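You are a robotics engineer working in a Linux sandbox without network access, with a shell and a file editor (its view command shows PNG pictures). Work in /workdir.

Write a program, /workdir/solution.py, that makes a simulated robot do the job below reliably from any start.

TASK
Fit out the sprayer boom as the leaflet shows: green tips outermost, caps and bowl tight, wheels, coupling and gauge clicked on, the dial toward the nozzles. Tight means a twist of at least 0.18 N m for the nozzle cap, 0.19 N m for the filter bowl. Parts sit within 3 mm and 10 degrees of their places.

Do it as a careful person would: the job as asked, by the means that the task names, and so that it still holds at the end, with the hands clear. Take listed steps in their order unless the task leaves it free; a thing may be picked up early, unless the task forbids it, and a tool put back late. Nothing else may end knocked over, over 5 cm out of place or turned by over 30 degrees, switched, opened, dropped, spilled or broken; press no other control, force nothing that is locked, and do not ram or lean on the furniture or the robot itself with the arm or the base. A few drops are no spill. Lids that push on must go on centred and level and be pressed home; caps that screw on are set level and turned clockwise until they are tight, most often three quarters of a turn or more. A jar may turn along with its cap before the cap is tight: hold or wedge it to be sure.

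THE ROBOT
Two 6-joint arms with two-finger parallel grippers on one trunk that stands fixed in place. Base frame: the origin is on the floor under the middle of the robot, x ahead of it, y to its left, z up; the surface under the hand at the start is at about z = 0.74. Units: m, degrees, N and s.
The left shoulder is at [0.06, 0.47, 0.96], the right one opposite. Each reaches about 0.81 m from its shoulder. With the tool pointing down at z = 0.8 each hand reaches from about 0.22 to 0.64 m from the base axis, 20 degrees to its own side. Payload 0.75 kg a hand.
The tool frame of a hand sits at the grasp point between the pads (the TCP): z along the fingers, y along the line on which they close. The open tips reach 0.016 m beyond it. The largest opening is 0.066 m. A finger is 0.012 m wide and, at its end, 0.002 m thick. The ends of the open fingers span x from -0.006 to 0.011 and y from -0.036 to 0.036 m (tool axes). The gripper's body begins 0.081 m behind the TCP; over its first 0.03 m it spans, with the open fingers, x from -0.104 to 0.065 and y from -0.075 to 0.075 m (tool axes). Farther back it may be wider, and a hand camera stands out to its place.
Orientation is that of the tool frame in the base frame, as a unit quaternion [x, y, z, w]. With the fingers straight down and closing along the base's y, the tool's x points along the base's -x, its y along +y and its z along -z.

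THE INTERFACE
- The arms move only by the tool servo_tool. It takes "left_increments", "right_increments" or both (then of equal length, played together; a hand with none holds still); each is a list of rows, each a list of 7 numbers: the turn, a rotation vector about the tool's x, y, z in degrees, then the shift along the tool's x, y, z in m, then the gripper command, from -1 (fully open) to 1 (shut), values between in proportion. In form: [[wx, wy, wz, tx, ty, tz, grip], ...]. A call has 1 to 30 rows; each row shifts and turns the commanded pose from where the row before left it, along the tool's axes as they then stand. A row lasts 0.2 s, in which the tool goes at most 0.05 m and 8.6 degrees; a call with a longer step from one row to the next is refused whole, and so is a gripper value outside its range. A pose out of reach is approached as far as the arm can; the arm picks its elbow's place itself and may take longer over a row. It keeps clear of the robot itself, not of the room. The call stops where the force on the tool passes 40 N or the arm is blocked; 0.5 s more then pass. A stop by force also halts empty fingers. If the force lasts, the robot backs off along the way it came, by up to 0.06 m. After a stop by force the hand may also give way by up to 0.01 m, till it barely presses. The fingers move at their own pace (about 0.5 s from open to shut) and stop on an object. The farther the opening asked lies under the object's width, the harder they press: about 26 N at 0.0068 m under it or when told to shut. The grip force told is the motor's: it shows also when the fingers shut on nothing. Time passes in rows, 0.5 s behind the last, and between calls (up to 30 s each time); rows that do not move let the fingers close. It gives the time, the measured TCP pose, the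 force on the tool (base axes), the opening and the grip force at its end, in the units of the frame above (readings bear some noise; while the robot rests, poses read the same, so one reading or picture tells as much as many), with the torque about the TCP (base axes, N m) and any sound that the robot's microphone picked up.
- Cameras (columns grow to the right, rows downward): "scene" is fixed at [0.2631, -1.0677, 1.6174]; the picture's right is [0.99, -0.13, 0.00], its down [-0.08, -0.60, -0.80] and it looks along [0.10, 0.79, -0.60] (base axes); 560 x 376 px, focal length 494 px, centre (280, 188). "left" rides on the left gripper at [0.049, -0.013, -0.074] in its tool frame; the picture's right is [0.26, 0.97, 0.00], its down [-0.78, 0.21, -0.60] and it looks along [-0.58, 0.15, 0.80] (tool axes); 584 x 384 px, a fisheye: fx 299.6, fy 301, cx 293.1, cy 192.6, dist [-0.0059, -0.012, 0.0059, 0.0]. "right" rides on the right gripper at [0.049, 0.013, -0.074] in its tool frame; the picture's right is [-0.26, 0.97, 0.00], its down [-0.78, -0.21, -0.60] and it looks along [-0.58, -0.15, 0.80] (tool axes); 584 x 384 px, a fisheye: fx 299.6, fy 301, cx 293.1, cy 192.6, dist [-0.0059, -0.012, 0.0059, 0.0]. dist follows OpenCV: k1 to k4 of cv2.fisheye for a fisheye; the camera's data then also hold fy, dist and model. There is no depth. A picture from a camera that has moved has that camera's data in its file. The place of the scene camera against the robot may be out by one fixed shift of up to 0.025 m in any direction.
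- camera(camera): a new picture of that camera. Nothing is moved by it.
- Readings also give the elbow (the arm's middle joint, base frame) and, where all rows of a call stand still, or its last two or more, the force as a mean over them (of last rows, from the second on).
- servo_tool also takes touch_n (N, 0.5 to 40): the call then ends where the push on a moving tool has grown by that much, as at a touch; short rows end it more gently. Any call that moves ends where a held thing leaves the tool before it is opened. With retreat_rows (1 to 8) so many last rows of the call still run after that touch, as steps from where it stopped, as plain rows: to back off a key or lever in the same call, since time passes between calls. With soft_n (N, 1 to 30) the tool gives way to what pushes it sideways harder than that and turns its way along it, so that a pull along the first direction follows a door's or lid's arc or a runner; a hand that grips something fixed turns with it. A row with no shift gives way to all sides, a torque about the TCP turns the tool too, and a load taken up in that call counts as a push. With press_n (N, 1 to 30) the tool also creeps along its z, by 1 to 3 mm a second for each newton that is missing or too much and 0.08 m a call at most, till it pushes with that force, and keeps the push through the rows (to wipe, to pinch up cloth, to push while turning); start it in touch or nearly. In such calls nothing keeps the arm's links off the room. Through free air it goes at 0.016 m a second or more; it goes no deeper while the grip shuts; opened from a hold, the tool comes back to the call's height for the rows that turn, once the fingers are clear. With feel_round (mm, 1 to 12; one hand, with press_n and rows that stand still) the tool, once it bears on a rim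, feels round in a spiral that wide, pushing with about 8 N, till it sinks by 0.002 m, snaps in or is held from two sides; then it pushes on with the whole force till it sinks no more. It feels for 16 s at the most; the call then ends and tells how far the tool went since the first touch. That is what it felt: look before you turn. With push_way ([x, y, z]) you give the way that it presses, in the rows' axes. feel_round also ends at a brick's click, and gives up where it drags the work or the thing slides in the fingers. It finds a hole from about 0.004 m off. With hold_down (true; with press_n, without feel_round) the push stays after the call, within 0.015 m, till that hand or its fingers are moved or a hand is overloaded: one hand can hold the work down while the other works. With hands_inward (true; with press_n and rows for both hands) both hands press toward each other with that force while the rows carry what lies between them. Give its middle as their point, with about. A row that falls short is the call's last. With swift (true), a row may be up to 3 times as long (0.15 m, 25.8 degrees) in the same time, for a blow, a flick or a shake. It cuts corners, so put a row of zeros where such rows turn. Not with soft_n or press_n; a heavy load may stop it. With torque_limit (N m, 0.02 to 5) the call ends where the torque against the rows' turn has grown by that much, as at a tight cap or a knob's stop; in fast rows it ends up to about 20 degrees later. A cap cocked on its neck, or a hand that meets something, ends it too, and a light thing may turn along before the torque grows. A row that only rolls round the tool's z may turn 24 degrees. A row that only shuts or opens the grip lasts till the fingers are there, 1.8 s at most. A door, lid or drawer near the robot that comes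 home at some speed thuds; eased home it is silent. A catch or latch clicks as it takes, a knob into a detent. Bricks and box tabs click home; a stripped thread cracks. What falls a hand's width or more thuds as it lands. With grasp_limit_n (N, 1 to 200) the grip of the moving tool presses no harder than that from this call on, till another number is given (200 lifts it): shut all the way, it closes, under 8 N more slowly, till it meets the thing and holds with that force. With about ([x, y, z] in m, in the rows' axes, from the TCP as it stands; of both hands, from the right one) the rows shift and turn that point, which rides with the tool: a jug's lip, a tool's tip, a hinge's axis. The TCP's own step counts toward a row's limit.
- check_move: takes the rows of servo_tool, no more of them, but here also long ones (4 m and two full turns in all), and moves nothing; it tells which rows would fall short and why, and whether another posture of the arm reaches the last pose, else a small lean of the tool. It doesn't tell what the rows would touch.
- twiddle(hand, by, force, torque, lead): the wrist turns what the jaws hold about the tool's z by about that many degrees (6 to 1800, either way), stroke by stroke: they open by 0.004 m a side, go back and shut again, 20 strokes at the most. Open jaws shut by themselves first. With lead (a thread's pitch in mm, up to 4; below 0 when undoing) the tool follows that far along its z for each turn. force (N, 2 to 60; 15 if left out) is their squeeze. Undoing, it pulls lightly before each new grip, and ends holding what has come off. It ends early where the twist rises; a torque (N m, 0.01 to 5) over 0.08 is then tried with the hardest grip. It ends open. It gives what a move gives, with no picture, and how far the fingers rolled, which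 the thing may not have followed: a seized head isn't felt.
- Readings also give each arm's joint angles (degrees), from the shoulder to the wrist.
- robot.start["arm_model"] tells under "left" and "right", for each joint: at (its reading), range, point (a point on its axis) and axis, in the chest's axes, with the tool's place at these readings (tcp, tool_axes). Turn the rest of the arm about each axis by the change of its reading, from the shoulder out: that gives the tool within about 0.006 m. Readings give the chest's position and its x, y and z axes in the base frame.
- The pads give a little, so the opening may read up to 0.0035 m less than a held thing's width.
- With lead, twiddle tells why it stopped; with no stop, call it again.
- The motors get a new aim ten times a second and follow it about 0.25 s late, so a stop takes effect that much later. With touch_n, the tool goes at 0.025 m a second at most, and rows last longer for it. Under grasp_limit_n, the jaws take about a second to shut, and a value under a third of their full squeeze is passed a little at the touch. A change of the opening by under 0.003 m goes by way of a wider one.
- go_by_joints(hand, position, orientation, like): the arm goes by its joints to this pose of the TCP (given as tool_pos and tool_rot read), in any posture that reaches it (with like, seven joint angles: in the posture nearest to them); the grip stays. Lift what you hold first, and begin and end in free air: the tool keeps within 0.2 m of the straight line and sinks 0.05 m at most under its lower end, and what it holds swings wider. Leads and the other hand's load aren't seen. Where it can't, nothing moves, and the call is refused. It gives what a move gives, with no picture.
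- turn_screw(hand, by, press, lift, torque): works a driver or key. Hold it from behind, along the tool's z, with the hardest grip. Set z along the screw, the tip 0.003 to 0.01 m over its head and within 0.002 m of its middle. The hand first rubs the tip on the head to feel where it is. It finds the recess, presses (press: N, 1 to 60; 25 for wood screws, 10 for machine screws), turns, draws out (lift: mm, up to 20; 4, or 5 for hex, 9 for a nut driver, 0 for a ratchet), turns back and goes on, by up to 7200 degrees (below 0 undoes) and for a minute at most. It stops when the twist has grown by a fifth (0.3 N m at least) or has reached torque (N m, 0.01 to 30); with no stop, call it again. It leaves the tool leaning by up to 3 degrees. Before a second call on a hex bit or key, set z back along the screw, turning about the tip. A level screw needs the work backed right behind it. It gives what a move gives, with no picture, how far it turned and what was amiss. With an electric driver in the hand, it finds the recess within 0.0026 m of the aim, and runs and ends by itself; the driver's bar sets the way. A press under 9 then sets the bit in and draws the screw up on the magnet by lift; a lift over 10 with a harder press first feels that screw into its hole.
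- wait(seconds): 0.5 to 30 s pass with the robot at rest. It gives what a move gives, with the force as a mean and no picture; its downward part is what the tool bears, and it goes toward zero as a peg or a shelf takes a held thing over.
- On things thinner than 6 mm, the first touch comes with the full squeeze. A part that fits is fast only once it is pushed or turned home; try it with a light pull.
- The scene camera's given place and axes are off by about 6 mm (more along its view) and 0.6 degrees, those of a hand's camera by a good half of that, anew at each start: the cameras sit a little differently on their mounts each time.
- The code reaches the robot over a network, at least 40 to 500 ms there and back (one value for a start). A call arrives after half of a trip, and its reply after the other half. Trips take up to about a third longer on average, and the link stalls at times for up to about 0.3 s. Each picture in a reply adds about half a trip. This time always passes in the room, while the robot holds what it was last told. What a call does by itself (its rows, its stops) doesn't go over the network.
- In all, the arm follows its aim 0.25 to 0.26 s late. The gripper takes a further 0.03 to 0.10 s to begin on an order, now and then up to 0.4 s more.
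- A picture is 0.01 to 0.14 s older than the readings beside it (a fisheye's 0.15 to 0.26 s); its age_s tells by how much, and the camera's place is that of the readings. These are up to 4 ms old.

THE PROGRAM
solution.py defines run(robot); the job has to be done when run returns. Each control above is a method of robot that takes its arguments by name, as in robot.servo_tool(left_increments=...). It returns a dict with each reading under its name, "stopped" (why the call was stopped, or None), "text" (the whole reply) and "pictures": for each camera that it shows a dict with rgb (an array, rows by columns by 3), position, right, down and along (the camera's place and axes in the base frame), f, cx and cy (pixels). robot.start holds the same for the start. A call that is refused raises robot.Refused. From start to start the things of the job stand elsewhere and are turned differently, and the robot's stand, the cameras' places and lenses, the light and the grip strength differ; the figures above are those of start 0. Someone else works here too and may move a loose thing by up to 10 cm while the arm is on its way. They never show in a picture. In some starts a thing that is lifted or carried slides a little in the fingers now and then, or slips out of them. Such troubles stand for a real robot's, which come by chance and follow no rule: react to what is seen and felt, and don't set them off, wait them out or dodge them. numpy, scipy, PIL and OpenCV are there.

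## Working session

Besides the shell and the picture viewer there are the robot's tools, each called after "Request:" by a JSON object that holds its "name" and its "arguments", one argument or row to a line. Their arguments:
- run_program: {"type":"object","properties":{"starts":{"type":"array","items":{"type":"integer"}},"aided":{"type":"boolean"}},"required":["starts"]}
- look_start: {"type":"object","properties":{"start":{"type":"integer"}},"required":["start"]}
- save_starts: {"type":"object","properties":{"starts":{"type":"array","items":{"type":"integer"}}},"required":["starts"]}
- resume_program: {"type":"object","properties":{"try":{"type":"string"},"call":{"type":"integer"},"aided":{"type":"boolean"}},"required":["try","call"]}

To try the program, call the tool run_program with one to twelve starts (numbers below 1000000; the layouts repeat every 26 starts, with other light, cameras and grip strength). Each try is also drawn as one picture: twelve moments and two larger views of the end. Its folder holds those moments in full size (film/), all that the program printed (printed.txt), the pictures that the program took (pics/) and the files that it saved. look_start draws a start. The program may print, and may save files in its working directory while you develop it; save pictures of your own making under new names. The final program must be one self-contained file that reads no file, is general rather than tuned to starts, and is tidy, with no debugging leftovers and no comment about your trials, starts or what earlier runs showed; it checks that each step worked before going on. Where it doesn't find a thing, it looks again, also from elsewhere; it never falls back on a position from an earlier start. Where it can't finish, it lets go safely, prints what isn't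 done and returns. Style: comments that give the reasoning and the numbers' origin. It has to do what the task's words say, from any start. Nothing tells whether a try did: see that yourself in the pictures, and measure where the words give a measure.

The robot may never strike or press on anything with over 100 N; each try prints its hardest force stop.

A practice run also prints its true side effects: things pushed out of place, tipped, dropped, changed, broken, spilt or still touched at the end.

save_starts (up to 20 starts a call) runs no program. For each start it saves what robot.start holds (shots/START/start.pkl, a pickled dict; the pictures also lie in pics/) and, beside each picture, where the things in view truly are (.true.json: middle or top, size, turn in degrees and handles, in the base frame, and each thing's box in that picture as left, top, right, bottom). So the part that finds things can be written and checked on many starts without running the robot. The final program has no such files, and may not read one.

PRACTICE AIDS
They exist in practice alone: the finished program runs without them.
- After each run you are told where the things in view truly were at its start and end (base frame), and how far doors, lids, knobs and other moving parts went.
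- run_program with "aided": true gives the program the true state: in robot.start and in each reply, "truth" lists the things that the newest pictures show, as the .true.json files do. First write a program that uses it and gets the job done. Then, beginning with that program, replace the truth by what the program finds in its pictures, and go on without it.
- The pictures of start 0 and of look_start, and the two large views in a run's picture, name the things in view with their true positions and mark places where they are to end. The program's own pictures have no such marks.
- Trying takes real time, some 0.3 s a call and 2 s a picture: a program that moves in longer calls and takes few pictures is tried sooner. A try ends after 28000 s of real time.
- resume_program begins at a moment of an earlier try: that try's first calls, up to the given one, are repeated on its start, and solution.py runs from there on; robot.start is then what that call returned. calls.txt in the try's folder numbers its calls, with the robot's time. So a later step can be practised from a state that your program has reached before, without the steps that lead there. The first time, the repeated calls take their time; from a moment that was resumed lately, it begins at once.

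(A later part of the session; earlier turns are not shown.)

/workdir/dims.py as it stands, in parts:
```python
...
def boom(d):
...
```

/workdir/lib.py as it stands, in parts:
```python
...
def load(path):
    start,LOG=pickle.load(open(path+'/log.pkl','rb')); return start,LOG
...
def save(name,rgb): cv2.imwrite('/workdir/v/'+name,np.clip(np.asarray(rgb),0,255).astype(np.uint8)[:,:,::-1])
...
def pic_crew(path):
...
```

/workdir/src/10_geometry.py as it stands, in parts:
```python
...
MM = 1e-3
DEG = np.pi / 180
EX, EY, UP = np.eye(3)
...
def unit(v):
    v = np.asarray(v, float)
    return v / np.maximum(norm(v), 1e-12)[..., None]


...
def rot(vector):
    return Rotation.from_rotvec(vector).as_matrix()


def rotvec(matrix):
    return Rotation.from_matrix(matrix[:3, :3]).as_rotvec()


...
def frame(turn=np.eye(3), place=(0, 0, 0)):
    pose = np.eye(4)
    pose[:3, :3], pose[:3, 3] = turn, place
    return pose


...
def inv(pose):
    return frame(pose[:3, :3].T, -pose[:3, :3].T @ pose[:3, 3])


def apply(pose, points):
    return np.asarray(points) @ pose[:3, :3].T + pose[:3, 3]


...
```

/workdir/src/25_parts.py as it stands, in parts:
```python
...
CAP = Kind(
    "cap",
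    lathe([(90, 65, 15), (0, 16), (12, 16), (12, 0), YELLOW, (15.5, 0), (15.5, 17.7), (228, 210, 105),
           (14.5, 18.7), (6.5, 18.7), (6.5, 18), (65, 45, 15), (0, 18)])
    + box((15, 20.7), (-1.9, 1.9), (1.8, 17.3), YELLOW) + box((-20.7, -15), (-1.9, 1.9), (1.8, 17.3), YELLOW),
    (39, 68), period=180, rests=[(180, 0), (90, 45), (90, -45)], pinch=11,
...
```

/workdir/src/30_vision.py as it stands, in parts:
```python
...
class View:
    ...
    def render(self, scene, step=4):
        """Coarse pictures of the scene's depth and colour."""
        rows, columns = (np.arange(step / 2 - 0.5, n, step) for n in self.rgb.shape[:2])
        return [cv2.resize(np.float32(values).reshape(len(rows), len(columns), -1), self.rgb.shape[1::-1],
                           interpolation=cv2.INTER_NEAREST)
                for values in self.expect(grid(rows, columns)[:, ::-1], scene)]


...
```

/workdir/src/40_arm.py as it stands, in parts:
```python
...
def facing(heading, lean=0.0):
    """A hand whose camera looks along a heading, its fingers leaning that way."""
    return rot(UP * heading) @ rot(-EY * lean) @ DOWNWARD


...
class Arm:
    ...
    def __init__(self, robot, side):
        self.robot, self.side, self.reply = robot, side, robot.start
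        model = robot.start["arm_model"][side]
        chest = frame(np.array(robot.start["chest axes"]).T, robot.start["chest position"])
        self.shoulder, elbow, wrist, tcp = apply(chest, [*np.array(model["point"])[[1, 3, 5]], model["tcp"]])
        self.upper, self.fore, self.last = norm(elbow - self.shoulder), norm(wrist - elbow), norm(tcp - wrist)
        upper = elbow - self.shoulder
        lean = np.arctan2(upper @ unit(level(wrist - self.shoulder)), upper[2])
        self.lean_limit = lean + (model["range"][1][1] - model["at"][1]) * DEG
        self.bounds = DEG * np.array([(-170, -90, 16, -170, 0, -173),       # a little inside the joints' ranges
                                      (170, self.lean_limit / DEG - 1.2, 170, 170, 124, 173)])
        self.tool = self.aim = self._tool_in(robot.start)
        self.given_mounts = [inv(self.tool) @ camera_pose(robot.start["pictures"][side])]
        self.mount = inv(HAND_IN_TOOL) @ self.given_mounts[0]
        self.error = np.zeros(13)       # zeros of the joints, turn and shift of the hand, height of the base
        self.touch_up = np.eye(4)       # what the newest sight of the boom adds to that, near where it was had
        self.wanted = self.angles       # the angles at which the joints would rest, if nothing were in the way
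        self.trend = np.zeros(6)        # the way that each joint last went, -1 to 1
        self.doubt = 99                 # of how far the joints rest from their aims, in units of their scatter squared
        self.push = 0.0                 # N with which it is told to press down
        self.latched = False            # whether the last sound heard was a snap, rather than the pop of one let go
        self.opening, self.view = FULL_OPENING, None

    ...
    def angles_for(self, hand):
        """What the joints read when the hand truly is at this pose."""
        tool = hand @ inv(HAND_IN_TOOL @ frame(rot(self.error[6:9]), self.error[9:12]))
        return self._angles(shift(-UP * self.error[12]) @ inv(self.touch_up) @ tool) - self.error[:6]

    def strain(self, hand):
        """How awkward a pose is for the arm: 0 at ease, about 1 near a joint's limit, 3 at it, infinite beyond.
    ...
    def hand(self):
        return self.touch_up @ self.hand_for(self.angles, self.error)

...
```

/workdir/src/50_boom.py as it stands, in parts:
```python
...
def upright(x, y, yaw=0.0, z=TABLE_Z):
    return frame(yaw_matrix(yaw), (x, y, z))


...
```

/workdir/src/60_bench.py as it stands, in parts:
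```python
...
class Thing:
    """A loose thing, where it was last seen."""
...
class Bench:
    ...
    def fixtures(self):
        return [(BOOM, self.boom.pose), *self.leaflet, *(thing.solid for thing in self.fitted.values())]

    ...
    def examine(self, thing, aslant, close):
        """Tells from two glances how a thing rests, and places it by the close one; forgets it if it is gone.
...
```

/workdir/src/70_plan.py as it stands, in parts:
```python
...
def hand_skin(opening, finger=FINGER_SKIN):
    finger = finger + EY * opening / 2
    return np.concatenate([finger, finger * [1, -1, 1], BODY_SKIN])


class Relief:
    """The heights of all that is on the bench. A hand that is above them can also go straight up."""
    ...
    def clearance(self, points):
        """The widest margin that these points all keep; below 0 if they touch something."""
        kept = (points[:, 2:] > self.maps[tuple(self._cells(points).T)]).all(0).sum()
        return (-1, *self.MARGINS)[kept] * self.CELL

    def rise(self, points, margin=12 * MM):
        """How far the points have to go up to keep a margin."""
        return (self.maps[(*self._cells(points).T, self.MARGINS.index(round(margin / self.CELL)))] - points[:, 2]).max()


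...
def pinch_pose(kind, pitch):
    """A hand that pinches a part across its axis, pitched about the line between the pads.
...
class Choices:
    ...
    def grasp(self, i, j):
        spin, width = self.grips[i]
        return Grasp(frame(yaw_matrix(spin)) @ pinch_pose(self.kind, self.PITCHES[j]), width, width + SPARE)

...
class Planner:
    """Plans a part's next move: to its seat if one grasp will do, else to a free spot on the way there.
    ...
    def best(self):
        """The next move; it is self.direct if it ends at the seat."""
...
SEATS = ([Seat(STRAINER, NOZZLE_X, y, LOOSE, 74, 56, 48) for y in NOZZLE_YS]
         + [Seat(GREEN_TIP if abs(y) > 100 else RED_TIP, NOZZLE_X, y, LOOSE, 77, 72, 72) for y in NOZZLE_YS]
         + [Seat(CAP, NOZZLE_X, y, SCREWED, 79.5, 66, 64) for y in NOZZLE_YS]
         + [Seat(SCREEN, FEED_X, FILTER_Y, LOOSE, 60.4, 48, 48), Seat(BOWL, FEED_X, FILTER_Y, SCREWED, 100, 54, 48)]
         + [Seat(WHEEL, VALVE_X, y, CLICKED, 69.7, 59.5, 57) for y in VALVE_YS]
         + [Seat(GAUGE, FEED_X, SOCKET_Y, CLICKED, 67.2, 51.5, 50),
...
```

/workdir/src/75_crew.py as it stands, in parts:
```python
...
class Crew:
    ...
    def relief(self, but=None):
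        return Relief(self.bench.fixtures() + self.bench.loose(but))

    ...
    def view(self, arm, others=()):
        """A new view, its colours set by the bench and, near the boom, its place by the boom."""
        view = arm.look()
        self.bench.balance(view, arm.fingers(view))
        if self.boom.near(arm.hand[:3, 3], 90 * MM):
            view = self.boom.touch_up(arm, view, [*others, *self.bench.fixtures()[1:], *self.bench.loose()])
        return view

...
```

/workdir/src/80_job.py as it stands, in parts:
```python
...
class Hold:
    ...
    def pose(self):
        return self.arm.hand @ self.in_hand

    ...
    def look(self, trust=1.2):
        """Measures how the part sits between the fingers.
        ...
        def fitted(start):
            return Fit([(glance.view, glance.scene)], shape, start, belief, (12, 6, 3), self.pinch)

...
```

```bash
cd /workdir && export OMP_NUM_THREADS=1 && cat > g17.py <<'EOF'
from lib import *
import glob
rb,crew,glances,nxt=pic_crew('runs/030_start924280'); b=crew.bench
for s in SEATS[:11]: b.fitted[s]=Thing(s.kind,s.pose(crew.boom.pose))
off=crew.boom.pose[:3,3]-[.477,-.08,0]
t=Thing(CAP,upright(.639+off[0],.007+off[1],-54*DEG)@CAP.rests[0]); b.things=[t]
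leaf=b.leaflet; b.leaflet=[]
pl=Planner(crew.arms,b,t,SEATS[11]); print('no leaflet',[p.costs.min() for p in pl.picks])
b.leaflet=leaf; rl=Relief(leaf); rboom=Relief(b.fixtures()[:1]+b.fixtures()[2:])
for arm,ch in zip(crew.arms,pl.picks):
    for k in np.argsort(ch.costs,axis=None)[:3]:
        i,j=np.unravel_index(k,ch.costs.shape); g=ch.grasp(i,j); h=t.pose@g.pose; P=apply(h,hand_skin(g.opening))
        print(arm.side,round(ch.grips[i][0]/DEG),round(ch.PITCHES[j]/DEG),round(ch.costs[i,j],1),'leaf rise',round(rl.rise(P)/MM))
for p in sorted(glob.glob('runs/0[23]*/cal2.pkl')):
    n,bp,c,l=pickle.load(open(p,'rb'))
    if l: q=inv(bp)@l[0]; print(p[5:-9],int(p[:-9].split('start')[1])%26,(q[:2,3]/MM).round(),round(rotvec(q)[2]/DEG),end=' | ')
ims=[]
for g in glances[2:6:3]+glances[12:13]:
    d,c=g.view.render(leaf,2); im=np.clip(g.view.rgb,0,255).copy(); e=cv2.Canny(np.uint8(c),20,40)>0; im[e]=255,0,255; ims.append(cv2.resize(im,None,fx=.75,fy=.75))
save('a.png',np.hstack(ims))
EOF
python3 g17.py | sed 's/np.float[0-9]*//g'; sed -n 50,61p src/20_models.py
```

```text
no leaflet [(inf), (inf)]
left -42 -48 inf leaf rise 1
left -42 -42 inf leaf rise 0
left -42 -36 inf leaf rise 0
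right -42 -48 inf leaf rise 1
right -42 -42 inf leaf rise 0
right -42 -36 inf leaf rise 0
020_start17 17 [224. 111.] -10 | 021_start17632 4 [190. -80.] 2 | 021_start236667 15 [196. -36.] -2 | 021_start358571 5 [195. 112.] -1 | 021_start489169 5 [194. 112.] -1 | 021_start495473 17 [223. 111.] -10 | 021_start670085 13 [217. -25.] 6 | 021_start763840 12 [210.  -9.] 7 | 021_start876892 16 [210. -71.] -4 | 024_start489169 5 [195. 112.] -1 | 024_start53 1 [217. -32.] -4 | 024_start70 18 [224.  86.] 2 | 024_start763840 12 [216.  -5.] 4 | 025_start160 4 [190. -81.] 2 | 025_start168 12 [215.  -5.] 4 | 025_start172 16 [211. -72.] -4 | 025_start194 12 [222.  -6.] 2 | 027_start459260 22 [221. -83.] 1 | 029_start801026 18 [224.  85.] 2 | 030_start764170 4 [191. -81.] 2 | 030_start924280 6 [225. -70.] 5 |     return Shape(pieces, spacing)


def leaflet_shape():
    """An A3 sheet that leans back by 30 degrees, with the two dark drawings of its last row."""
    def sheet(corners, front, colour):
        return hull(np.array([(x, y, z) for y, z in corners for x in (front, 1)]) @ pitch_matrix(30 * DEG).T, colour)

    return Shape(sheet(itertools.product(about(0, 210), (6, 308)), 0, STEEL)
                 + sheet(itertools.product((-194, -56), (23, 79)), -0.1, PLATE)
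                 + sheet(((95, 39), (79, 68), (-43, 53), (-35, 21)), -0.1, PLATE), 6 * MM)
```

View /workdir/v/a.png

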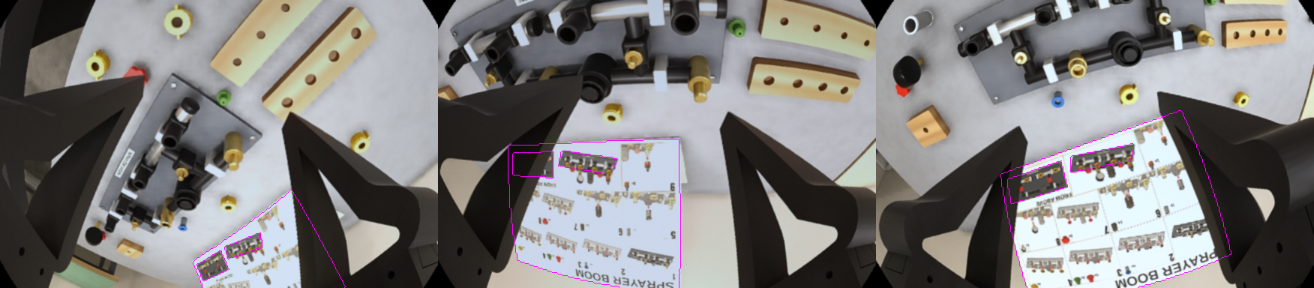

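```bash
cd /workdir && export OMP_NUM_THREADS=1 && cat > g17.py <<'EOF'
from lib import *
rb,crew,glances,nxt=pic_crew('runs/030_start924280'); b=crew.bench
for s in SEATS[:11]: b.fitted[s]=Thing(s.kind,s.pose(crew.boom.pose))
off=crew.boom.pose[:3,3]-[.477,-.08,0]
t=Thing(CAP,upright(.639+off[0],.007+off[1],-54*DEG)@CAP.rests[0]); b.things=[t]
pl=Planner(crew.arms,b,t,SEATS[11])
for arm in crew.arms:
    print(arm.side,'lean limit',arm.lean_limit/DEG,arm.shoulder,arm.upper,arm.fore,arm.last,arm.error[:6]/DEG,rb.start['arm_model'][arm.side]['range'][3],rb.start['arm_model'][arm.side]['at'][3])
    outward=unit(np.cross(t.centre-arm.shoulder,UP)); head=np.arctan2(*(t.centre-arm.shoulder)[[1,0]])
    for lean in 30,40,48,55,62,70:
        h=frame(rot(outward*lean*DEG)@facing(head),t.centre); print('  ',lean,(arm.angles_for(h)/DEG).round(1),round(arm.strain(h),1),round(pl.relief.clearance(apply(h,hand_skin(.039)))/MM,1),pinch_pose(CAP,lean*DEG) is not None,pinch_pose(CAP,-lean*DEG) is not None)
num=[int(f.split('_')[0]) for f in rb.fs]; ims=[]
for n in 541,546,556,558,563,565:
    rb.i=num.index(n); ims.append(cv2.resize(cv2.imread(rb.P+rb.fs[rb.i])[:,:,::-1],None,fx=.65,fy=.65))
save('a.png',np.vstack([np.hstack(ims[:3]),np.hstack(ims[3:])]))
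EOF
python3 g17.py | sed 's/np.float[0-9]*//g'; sed -n '/^def pinch_pose/,/^def /p' src/70_plan.py | head -24
```

```text
left lean limit 81.21734273807478 [0.06 0.47 0.96] 0.3058602602848536 0.29998622356610444 0.19976170805222895 [ 1.02 -0.21  0.36 -1.95  0.34 -0.41] [2.0, 178.0] 47.09
   30 [-39.9  92.2  -0.4   2.5  57.8   0.2] inf 12.0 True True
   40 [-40.   89.8   8.7   2.6  41.2  -0.1] inf 4.5 True True
   48 [-40.   81.1  30.6   3.3  20.   -0.8] inf -1.5 True True
   55 [-40.   78.9  39.4   6.1   6.4  -3.6] inf -1.5 True True
   62 [ -40.    78.7   44.7  176.9    5.2 -174.5] inf -1.5 True True
   70 [ -40.    80.1   47.9  180.4   17.8 -178. ] inf -1.5 True True
right lean limit 81.23210300168923 [ 0.06 -0.47  0.96] 0.30581759408259024 0.30002278940533034 0.19973389797970295 [-1.24 -0.37  0.45  3.44 -0.13 -2.14] [2.0, 178.0] 80.04
   30 [41.2 92.3 -0.5 -3.9 58.2  3. ] inf 4.5 True True
   40 [41.2 94.4 -0.5 -4.1 46.1  3.2] inf -1.5 True True
   48 [41.2 84.8 23.1 -4.6 24.1  3.8] inf -1.5 True True
   55 [41.2 81.7 33.8 -6.4  9.6  5.6] inf -1.5 True True
   62 [  41.2   81.1   39.9 -174.4    3.2  173.6] inf -1.5 True True
   70 [  41.2   82.3   43.4 -181.6   15.9  180.9] inf -1.5 True True
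def pinch_pose(kind, pitch):
    """A hand that pinches a part across its axis, pitched about the line between the pads.

    It moves up the axis as far as it must to clear a flange; None if that takes it off the part.
    A lying part's flange gets a wider berth, most of all on the far side from the camera, whose depth is least sure.
    """
    flange = kind.shape.points[kind.round & (abs(kind.shape.points[:, 1]) > kind.grips[0][1] / 2 + 1.5 * MM)]
    lying = abs(pitch) > 50 * DEG
    depth = 3.2 * MM if lying else 4.5 * MM     # there is less room under a lying part's middle
    berth = 4.5 * MM if lying and pitch < 0 else 2.2 * MM
    for height in np.arange(kind.pinch + 2.5 * MM * (lying and len(flange) > 0), kind.height + 0.5 * MM, 0.5 * MM):
        pose = frame(facing(0, pitch), UP * height) @ shift(UP * depth)
        if not between_fingers(apply(inv(pose), flange), berth).any():
            return pose
    return None


def pose_cost(arm, relief, hand, points, overtravel=0.0):
```

View /workdir/v/a.png

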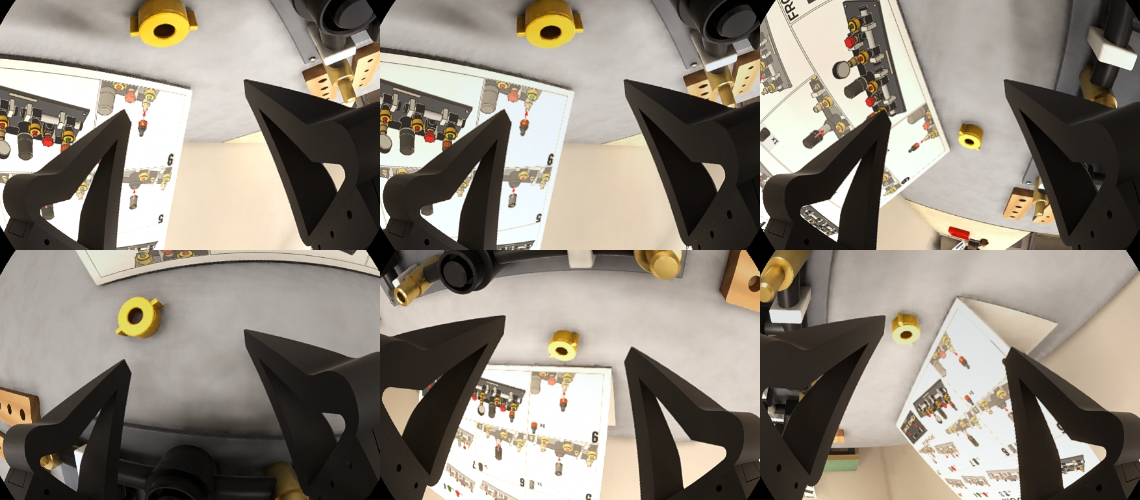

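```bash
cd /workdir && export OMP_NUM_THREADS=1 && cat > g17.py <<'EOF'
from lib import *
import lib as S
rb,crew,glances,nxt=pic_crew('runs/030_start924280'); b=crew.bench
for s in SEATS[:11]: b.fitted[s]=Thing(s.kind,s.pose(crew.boom.pose))
off=crew.boom.pose[:3,3]-[.477,-.08,0]
t=Thing(CAP,upright(.611+off[0],-.044+off[1],132*DEG)@CAP.rests[0]); b.things=[t]
num=[int(f.split('_')[0]) for f in rb.fs]; arm=crew.arms[1]
for n in 539,544:
    rb.i=num.index(n); S.note=lambda *a: 'boom' in a[0] and print(*a); a,c=nxt(),nxt(); b.examine(t,a,c); h=arm.hand
    print('cap',t.centre/MM,round(rotvec(t.pose)[2]/DEG),'hand',h[:3,3]/MM,'z',h[:3,2],'y',h[:3,1],'q',arm.angles/DEG)
    pl=Planner(crew.arms,b,t,SEATS[11]); m=pl.best(); h=pl.start@m.grasp.pose
    print(' direct',round(pl.direct.cost,1),[round(p.costs.min(),1) for p in pl.picks],'best',round(m.cost,1),m.arm.side,m.end is None,'open',round(m.grasp.opening/MM),'hand-cap',(h[:3,3]-pl.start[:3,3])/MM,'z',h[:3,2],'y',h[:3,1],'q',m.arm.angles_for(h)/DEG)
EOF
python3 g17.py | sed 's/np.float[0-9]*//g'; grep -h "pick cap \[ *0.6" runs/*_start6/note.txt runs/*_start32/note.txt runs/*_start58/note.txt 2>/dev/null | cut -c1-110 | tail; awk '$2>1050 && $2<1125' runs/030_start924280/calls.txt | sed 's/ s servo_tool//' | tr '\n' ';'; sed -n '/def settle/,/def relax/p' src/40_arm.py | grep -v '#D$' | head -40
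```

```text
    boom 0.59 256 [ 0.04  1.19 -0.4 ] [ 0.11 -0.06 -0.02]
    boom 0.48 162 [-0.8   1.6  -0.68] [0.36 0.41 0.13]
cap [610.01 -42.56 748.58] 132 hand [610.58 -34.94 803.06] z [ 0.33  0.55 -0.77] y [-0.86  0.52  0.01] q [ 34.87  71.6   35.03  21.53  38.97 -37.24]
 direct inf [(inf), (inf)] best 7.8 right True open 46 hand-cap [ 1.64  2.94 11.73] z [ 0.31  0.55 -0.78] y [-0.87  0.49 -0.  ] q [ 34.29  77.38  33.17  24.02  36.79 -42.34]
    boom 0.59 256 [ 0.01  1.22 -0.4 ] [ 0.12 -0.01 -0.01]
    boom 0.48 169 [-0.34  1.24 -0.56] [0.31 0.46 0.13]
cap [610.13 -42.67 748.61] 132 hand [610.66 -38.26 803.26] z [ 0.33  0.54 -0.77] y [-0.86  0.5  -0.02] q [ 35.    70.91  36.16  20.16  38.41 -37.86]
 direct inf [(inf), (inf)] best 7.8 right True open 46 hand-cap [ 1.58  2.73 12.25] z [ 0.32  0.54 -0.77] y [-0.87  0.49 -0.02] q [ 34.56  76.62  34.85  23.79  35.   -42.48]
[807]   pick cap [0.69 0.21 0.75] left relay 2.1 pitch 30.0
[394]   pick cap [0.69 0.21 0.75] left relay 0 4.0 pitch 30 lean 30 open 39.0
[473]   pick cap [ 0.61 -0.04  0.75] right rescue 12.8 pitch 41 lean 41 open 46.03
490 1069.6;491 1069.6 s camera;492 1073.6;493 1073.6 s camera;494 1105.5;495 1105.5 s camera;496 1109.7;497 1109.7 s camera;498 1118.8;499 1119.6;500 1120.5;501 1122.1;502 1123.1;503 1124.3;    def settle(self, hand, within):
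        """Goes to a pose, and again while the hand rests outside these bounds along its axes.

        A hand that is far off and does not budge, or is pushed up harder than friction explains, has met something.
        """
        last = np.inf
        for goes_left in range(3, -1, -1):
            self.go(hand, 3 * MM)
            miss = (inv(hand) @ self.hand)[:3, 3]
            if (abs(miss) < within).all():
                break
            if norm(miss) > 4 * MM and (norm(miss - last) < 0.8 * MM or self.force[2] > 12 or goes_left == 0):
                self.relax()
                raise Trouble(f"the {self.side} hand has met something")
            last = miss

    def set_opening(self, opening, **options):
        self.opening = min(opening, FULL_OPENING)
        self._send([self.aim], **options)
```

```bash
cd /workdir && export OMP_NUM_THREADS=1 && grep -v -E "s (servo_tool|camera)$" runs/030_start764170/calls.txt | head; cat runs/030_start764170/printed.txt | cut -c1-200; cat > g18.py <<'EOF'
from lib import *
rb,crew,glances,nxt=pic_crew('runs/030_start764170')
for i in range(22,len(rb.fs)):
    rb.i=i; arm=crew.arms['right' in rb.fs[i]]; arm.look()
    if arm.hand[2,3]<.93 and i<135: print(rb.last.split('_')[0]+arm.side[0],*(arm.hand[:3,3]*100).round().astype(int),end='|')
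EOF
python3 g18.py
```

```text
Setback: the valve wheel is not where it was thought to be.
Setback: the left arm was stopped on its way.
Setback: the right hand has met something.
The boom is fitted out.
096r 47 -10 83|098r 55 -3 84|103l 49 11 83|105l 56 5 82|109l 62 11 84|111l 55 5 83|120l 55 5 77|131l 40 6 84|133l 47 0 81|138l 47 0 79|141l 34 4 78|149l 29 16 84|151l 36 10 79|157l 35 10 78|160l 44 8 85|172l 45 16 85|174l 52 25 84|176l 60 22 79|181l 60 21 78|184l 44 -3 84|195l 35 0 85|197l 57 25 84|200l 59 16 79|205l 59 17 78|207l 33 0 78|221r 31 -10 83|223r 33 0 79|228r 32 0 78|230r 44 -13 85|241r 39 -20 85|243r 64 -12 83|246r 63 -2 80|258r 64 -11 84|260r 63 -2 81|262r 64 -11 84|264r 63 -2 80|271r 63 -2 79|273r 59 -27 78|280r 55 -35 84|282r 60 -27 79|287r 59 -27 78|290r 44 -23 85|300r 40 -30 86|303l 32 21 84|305l 39 15 78|310l 39 15 77|314l 44 7 84|322l 48 15 87|326r 41 -2 83|328r 34 5 78|334r 34 5 78|336r 44 -3 84|346r 42 -11 87|350l 48 12 83|352l 55 6 83|354l 48 11 85|356l 55 5 83|367l 55 5 77|370l 35 10 79|382r 40 2 83|384r 36 10 78|392r 35 11 78|394r 44 -12 84|403r 37 -18 87|406l 61 19 83|408l 63 10 78|414l 63 10 78|417l 32 0 77|427r 23 -1 83|429r 32 0 78|436r 32 0 77|438r 44 -22 84|447r 37 -28 87|450l 37 48 84|452l 42 39 78|458l 42 39 77|460l 43 8 84|466l 44 7 81|502l 39 15 86|505r 24 -3 83|507r 28 6 78|512r 28 6 77|514r 44 -2 85|520r 44 -3 81|556r 46 -11 86|558r 35 5 84|560r 31 13 78|566r 31 13 77|568r 44 -12 85|576r 44 -12 81|612r 45 -21 86|615l 32 40 84|617l 37 31 78|622l 37 32 77|625l 32 0 76|637r 24 -1 83|640r 33 0 78|648r 33 0 77|651r 44 -22 85|658r 44 -23 81|692r 46 -31 86|695r 31 -23 84|697r 30 -31 81|702r 30 -32 80|705r 52 -3 84|
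```

```bash
cd /workdir && cmp solution.py bak/solution_030.py && echo same && wc solution.py && python3 lint.py
```

```text
same
  2355  15390 121411 solution.py
unknown attrs ['Refused', '_replace', 'as_matrix', 'as_rotvec', 'camera', 'cost', 'default_rng', 'end', 'equations', 'from_matrix', 'from_quat', 'from_rotvec', 'normal', 'servo_tool', 'simplices', 'x']
unused []
```

```bash
cd /workdir && grep -n -i -E "open\(|np\.load|pickle|truth|\.json|imread|imwrite|savez|debug|trial|earlier run|start [0-9]|run [0-9]" solution.py | head -30; echo ---; sed -n 1,80p solution.py
```

```text
---
"""Fits out the sprayer boom: strainers, tips, caps, screen, bowl, wheels, gauge, coupling, in the leaflet's order.

The parts leave about a millimetre of play, while the arms' readings are out by several millimetres and degrees.
So everything is measured with the hand cameras, by fitting solid models of the things to edges in the pictures:

- The boom, seen in varied postures, gives its own place and the errors of each arm (Boom, Crew.calibrate).
- The loose things are found and kept track of, and each is looked at again just before it is gripped (Bench).
- Grasps are chosen against a height map. A part that no one grasp can take to its seat is set down on the way,
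  to change hands or to be stood up (Planner).
- A held part is measured in the fingers before it is set on, as it may have slid (Hold).
- A seat counts as done once a picture shows its part at home and, where they apply, the twist has been felt or
  the catch heard. If not, the step is tried again (Job).
"""

import collections
import contextlib
import copy
import functools
import itertools
import re

import cv2
import numpy as np
from scipy.optimize import least_squares
from scipy.spatial import ConvexHull
from scipy.spatial.transform import Rotation

MM = 1e-3
DEG = np.pi / 180
EX, EY, UP = np.eye(3)


# ---------------------------------------------------------------- geometry
# Poses are 4 x 4 matrices, in metres; angles are in radians.

def norm(v):
    return np.linalg.norm(v, axis=-1)


def unit(v):
    v = np.asarray(v, float)
    return v / np.maximum(norm(v), 1e-12)[..., None]


def level(v):
    """The horizontal share of a vector."""
    return np.asarray(v, float) * [1, 1, 0]


def rot(vector):
    return Rotation.from_rotvec(vector).as_matrix()


def rotvec(matrix):
    return Rotation.from_matrix(matrix[:3, :3]).as_rotvec()


def yaw_matrix(a):
    return np.array([[np.cos(a), -np.sin(a), 0], [np.sin(a), np.cos(a), 0], [0, 0, 1]])


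def pitch_matrix(a):
    return np.array([[np.cos(a), 0, np.sin(a)], [0, 1, 0], [-np.sin(a), 0, np.cos(a)]])


def angle_between(a, b):
    return np.arccos(np.clip(unit(a) @ unit(b), -1, 1))


def swing(a, b):
    """The shortest turn that takes direction a to direction b."""
    return rot(unit(np.cross(a, b) + 1e-12 * EX) * angle_between(a, b))


def wrap(angle, period=2 * np.pi):
    return (angle + period / 2) % period - period / 2


def frame(turn=np.eye(3), place=(0, 0, 0)):
    pose = np.eye(4)
```

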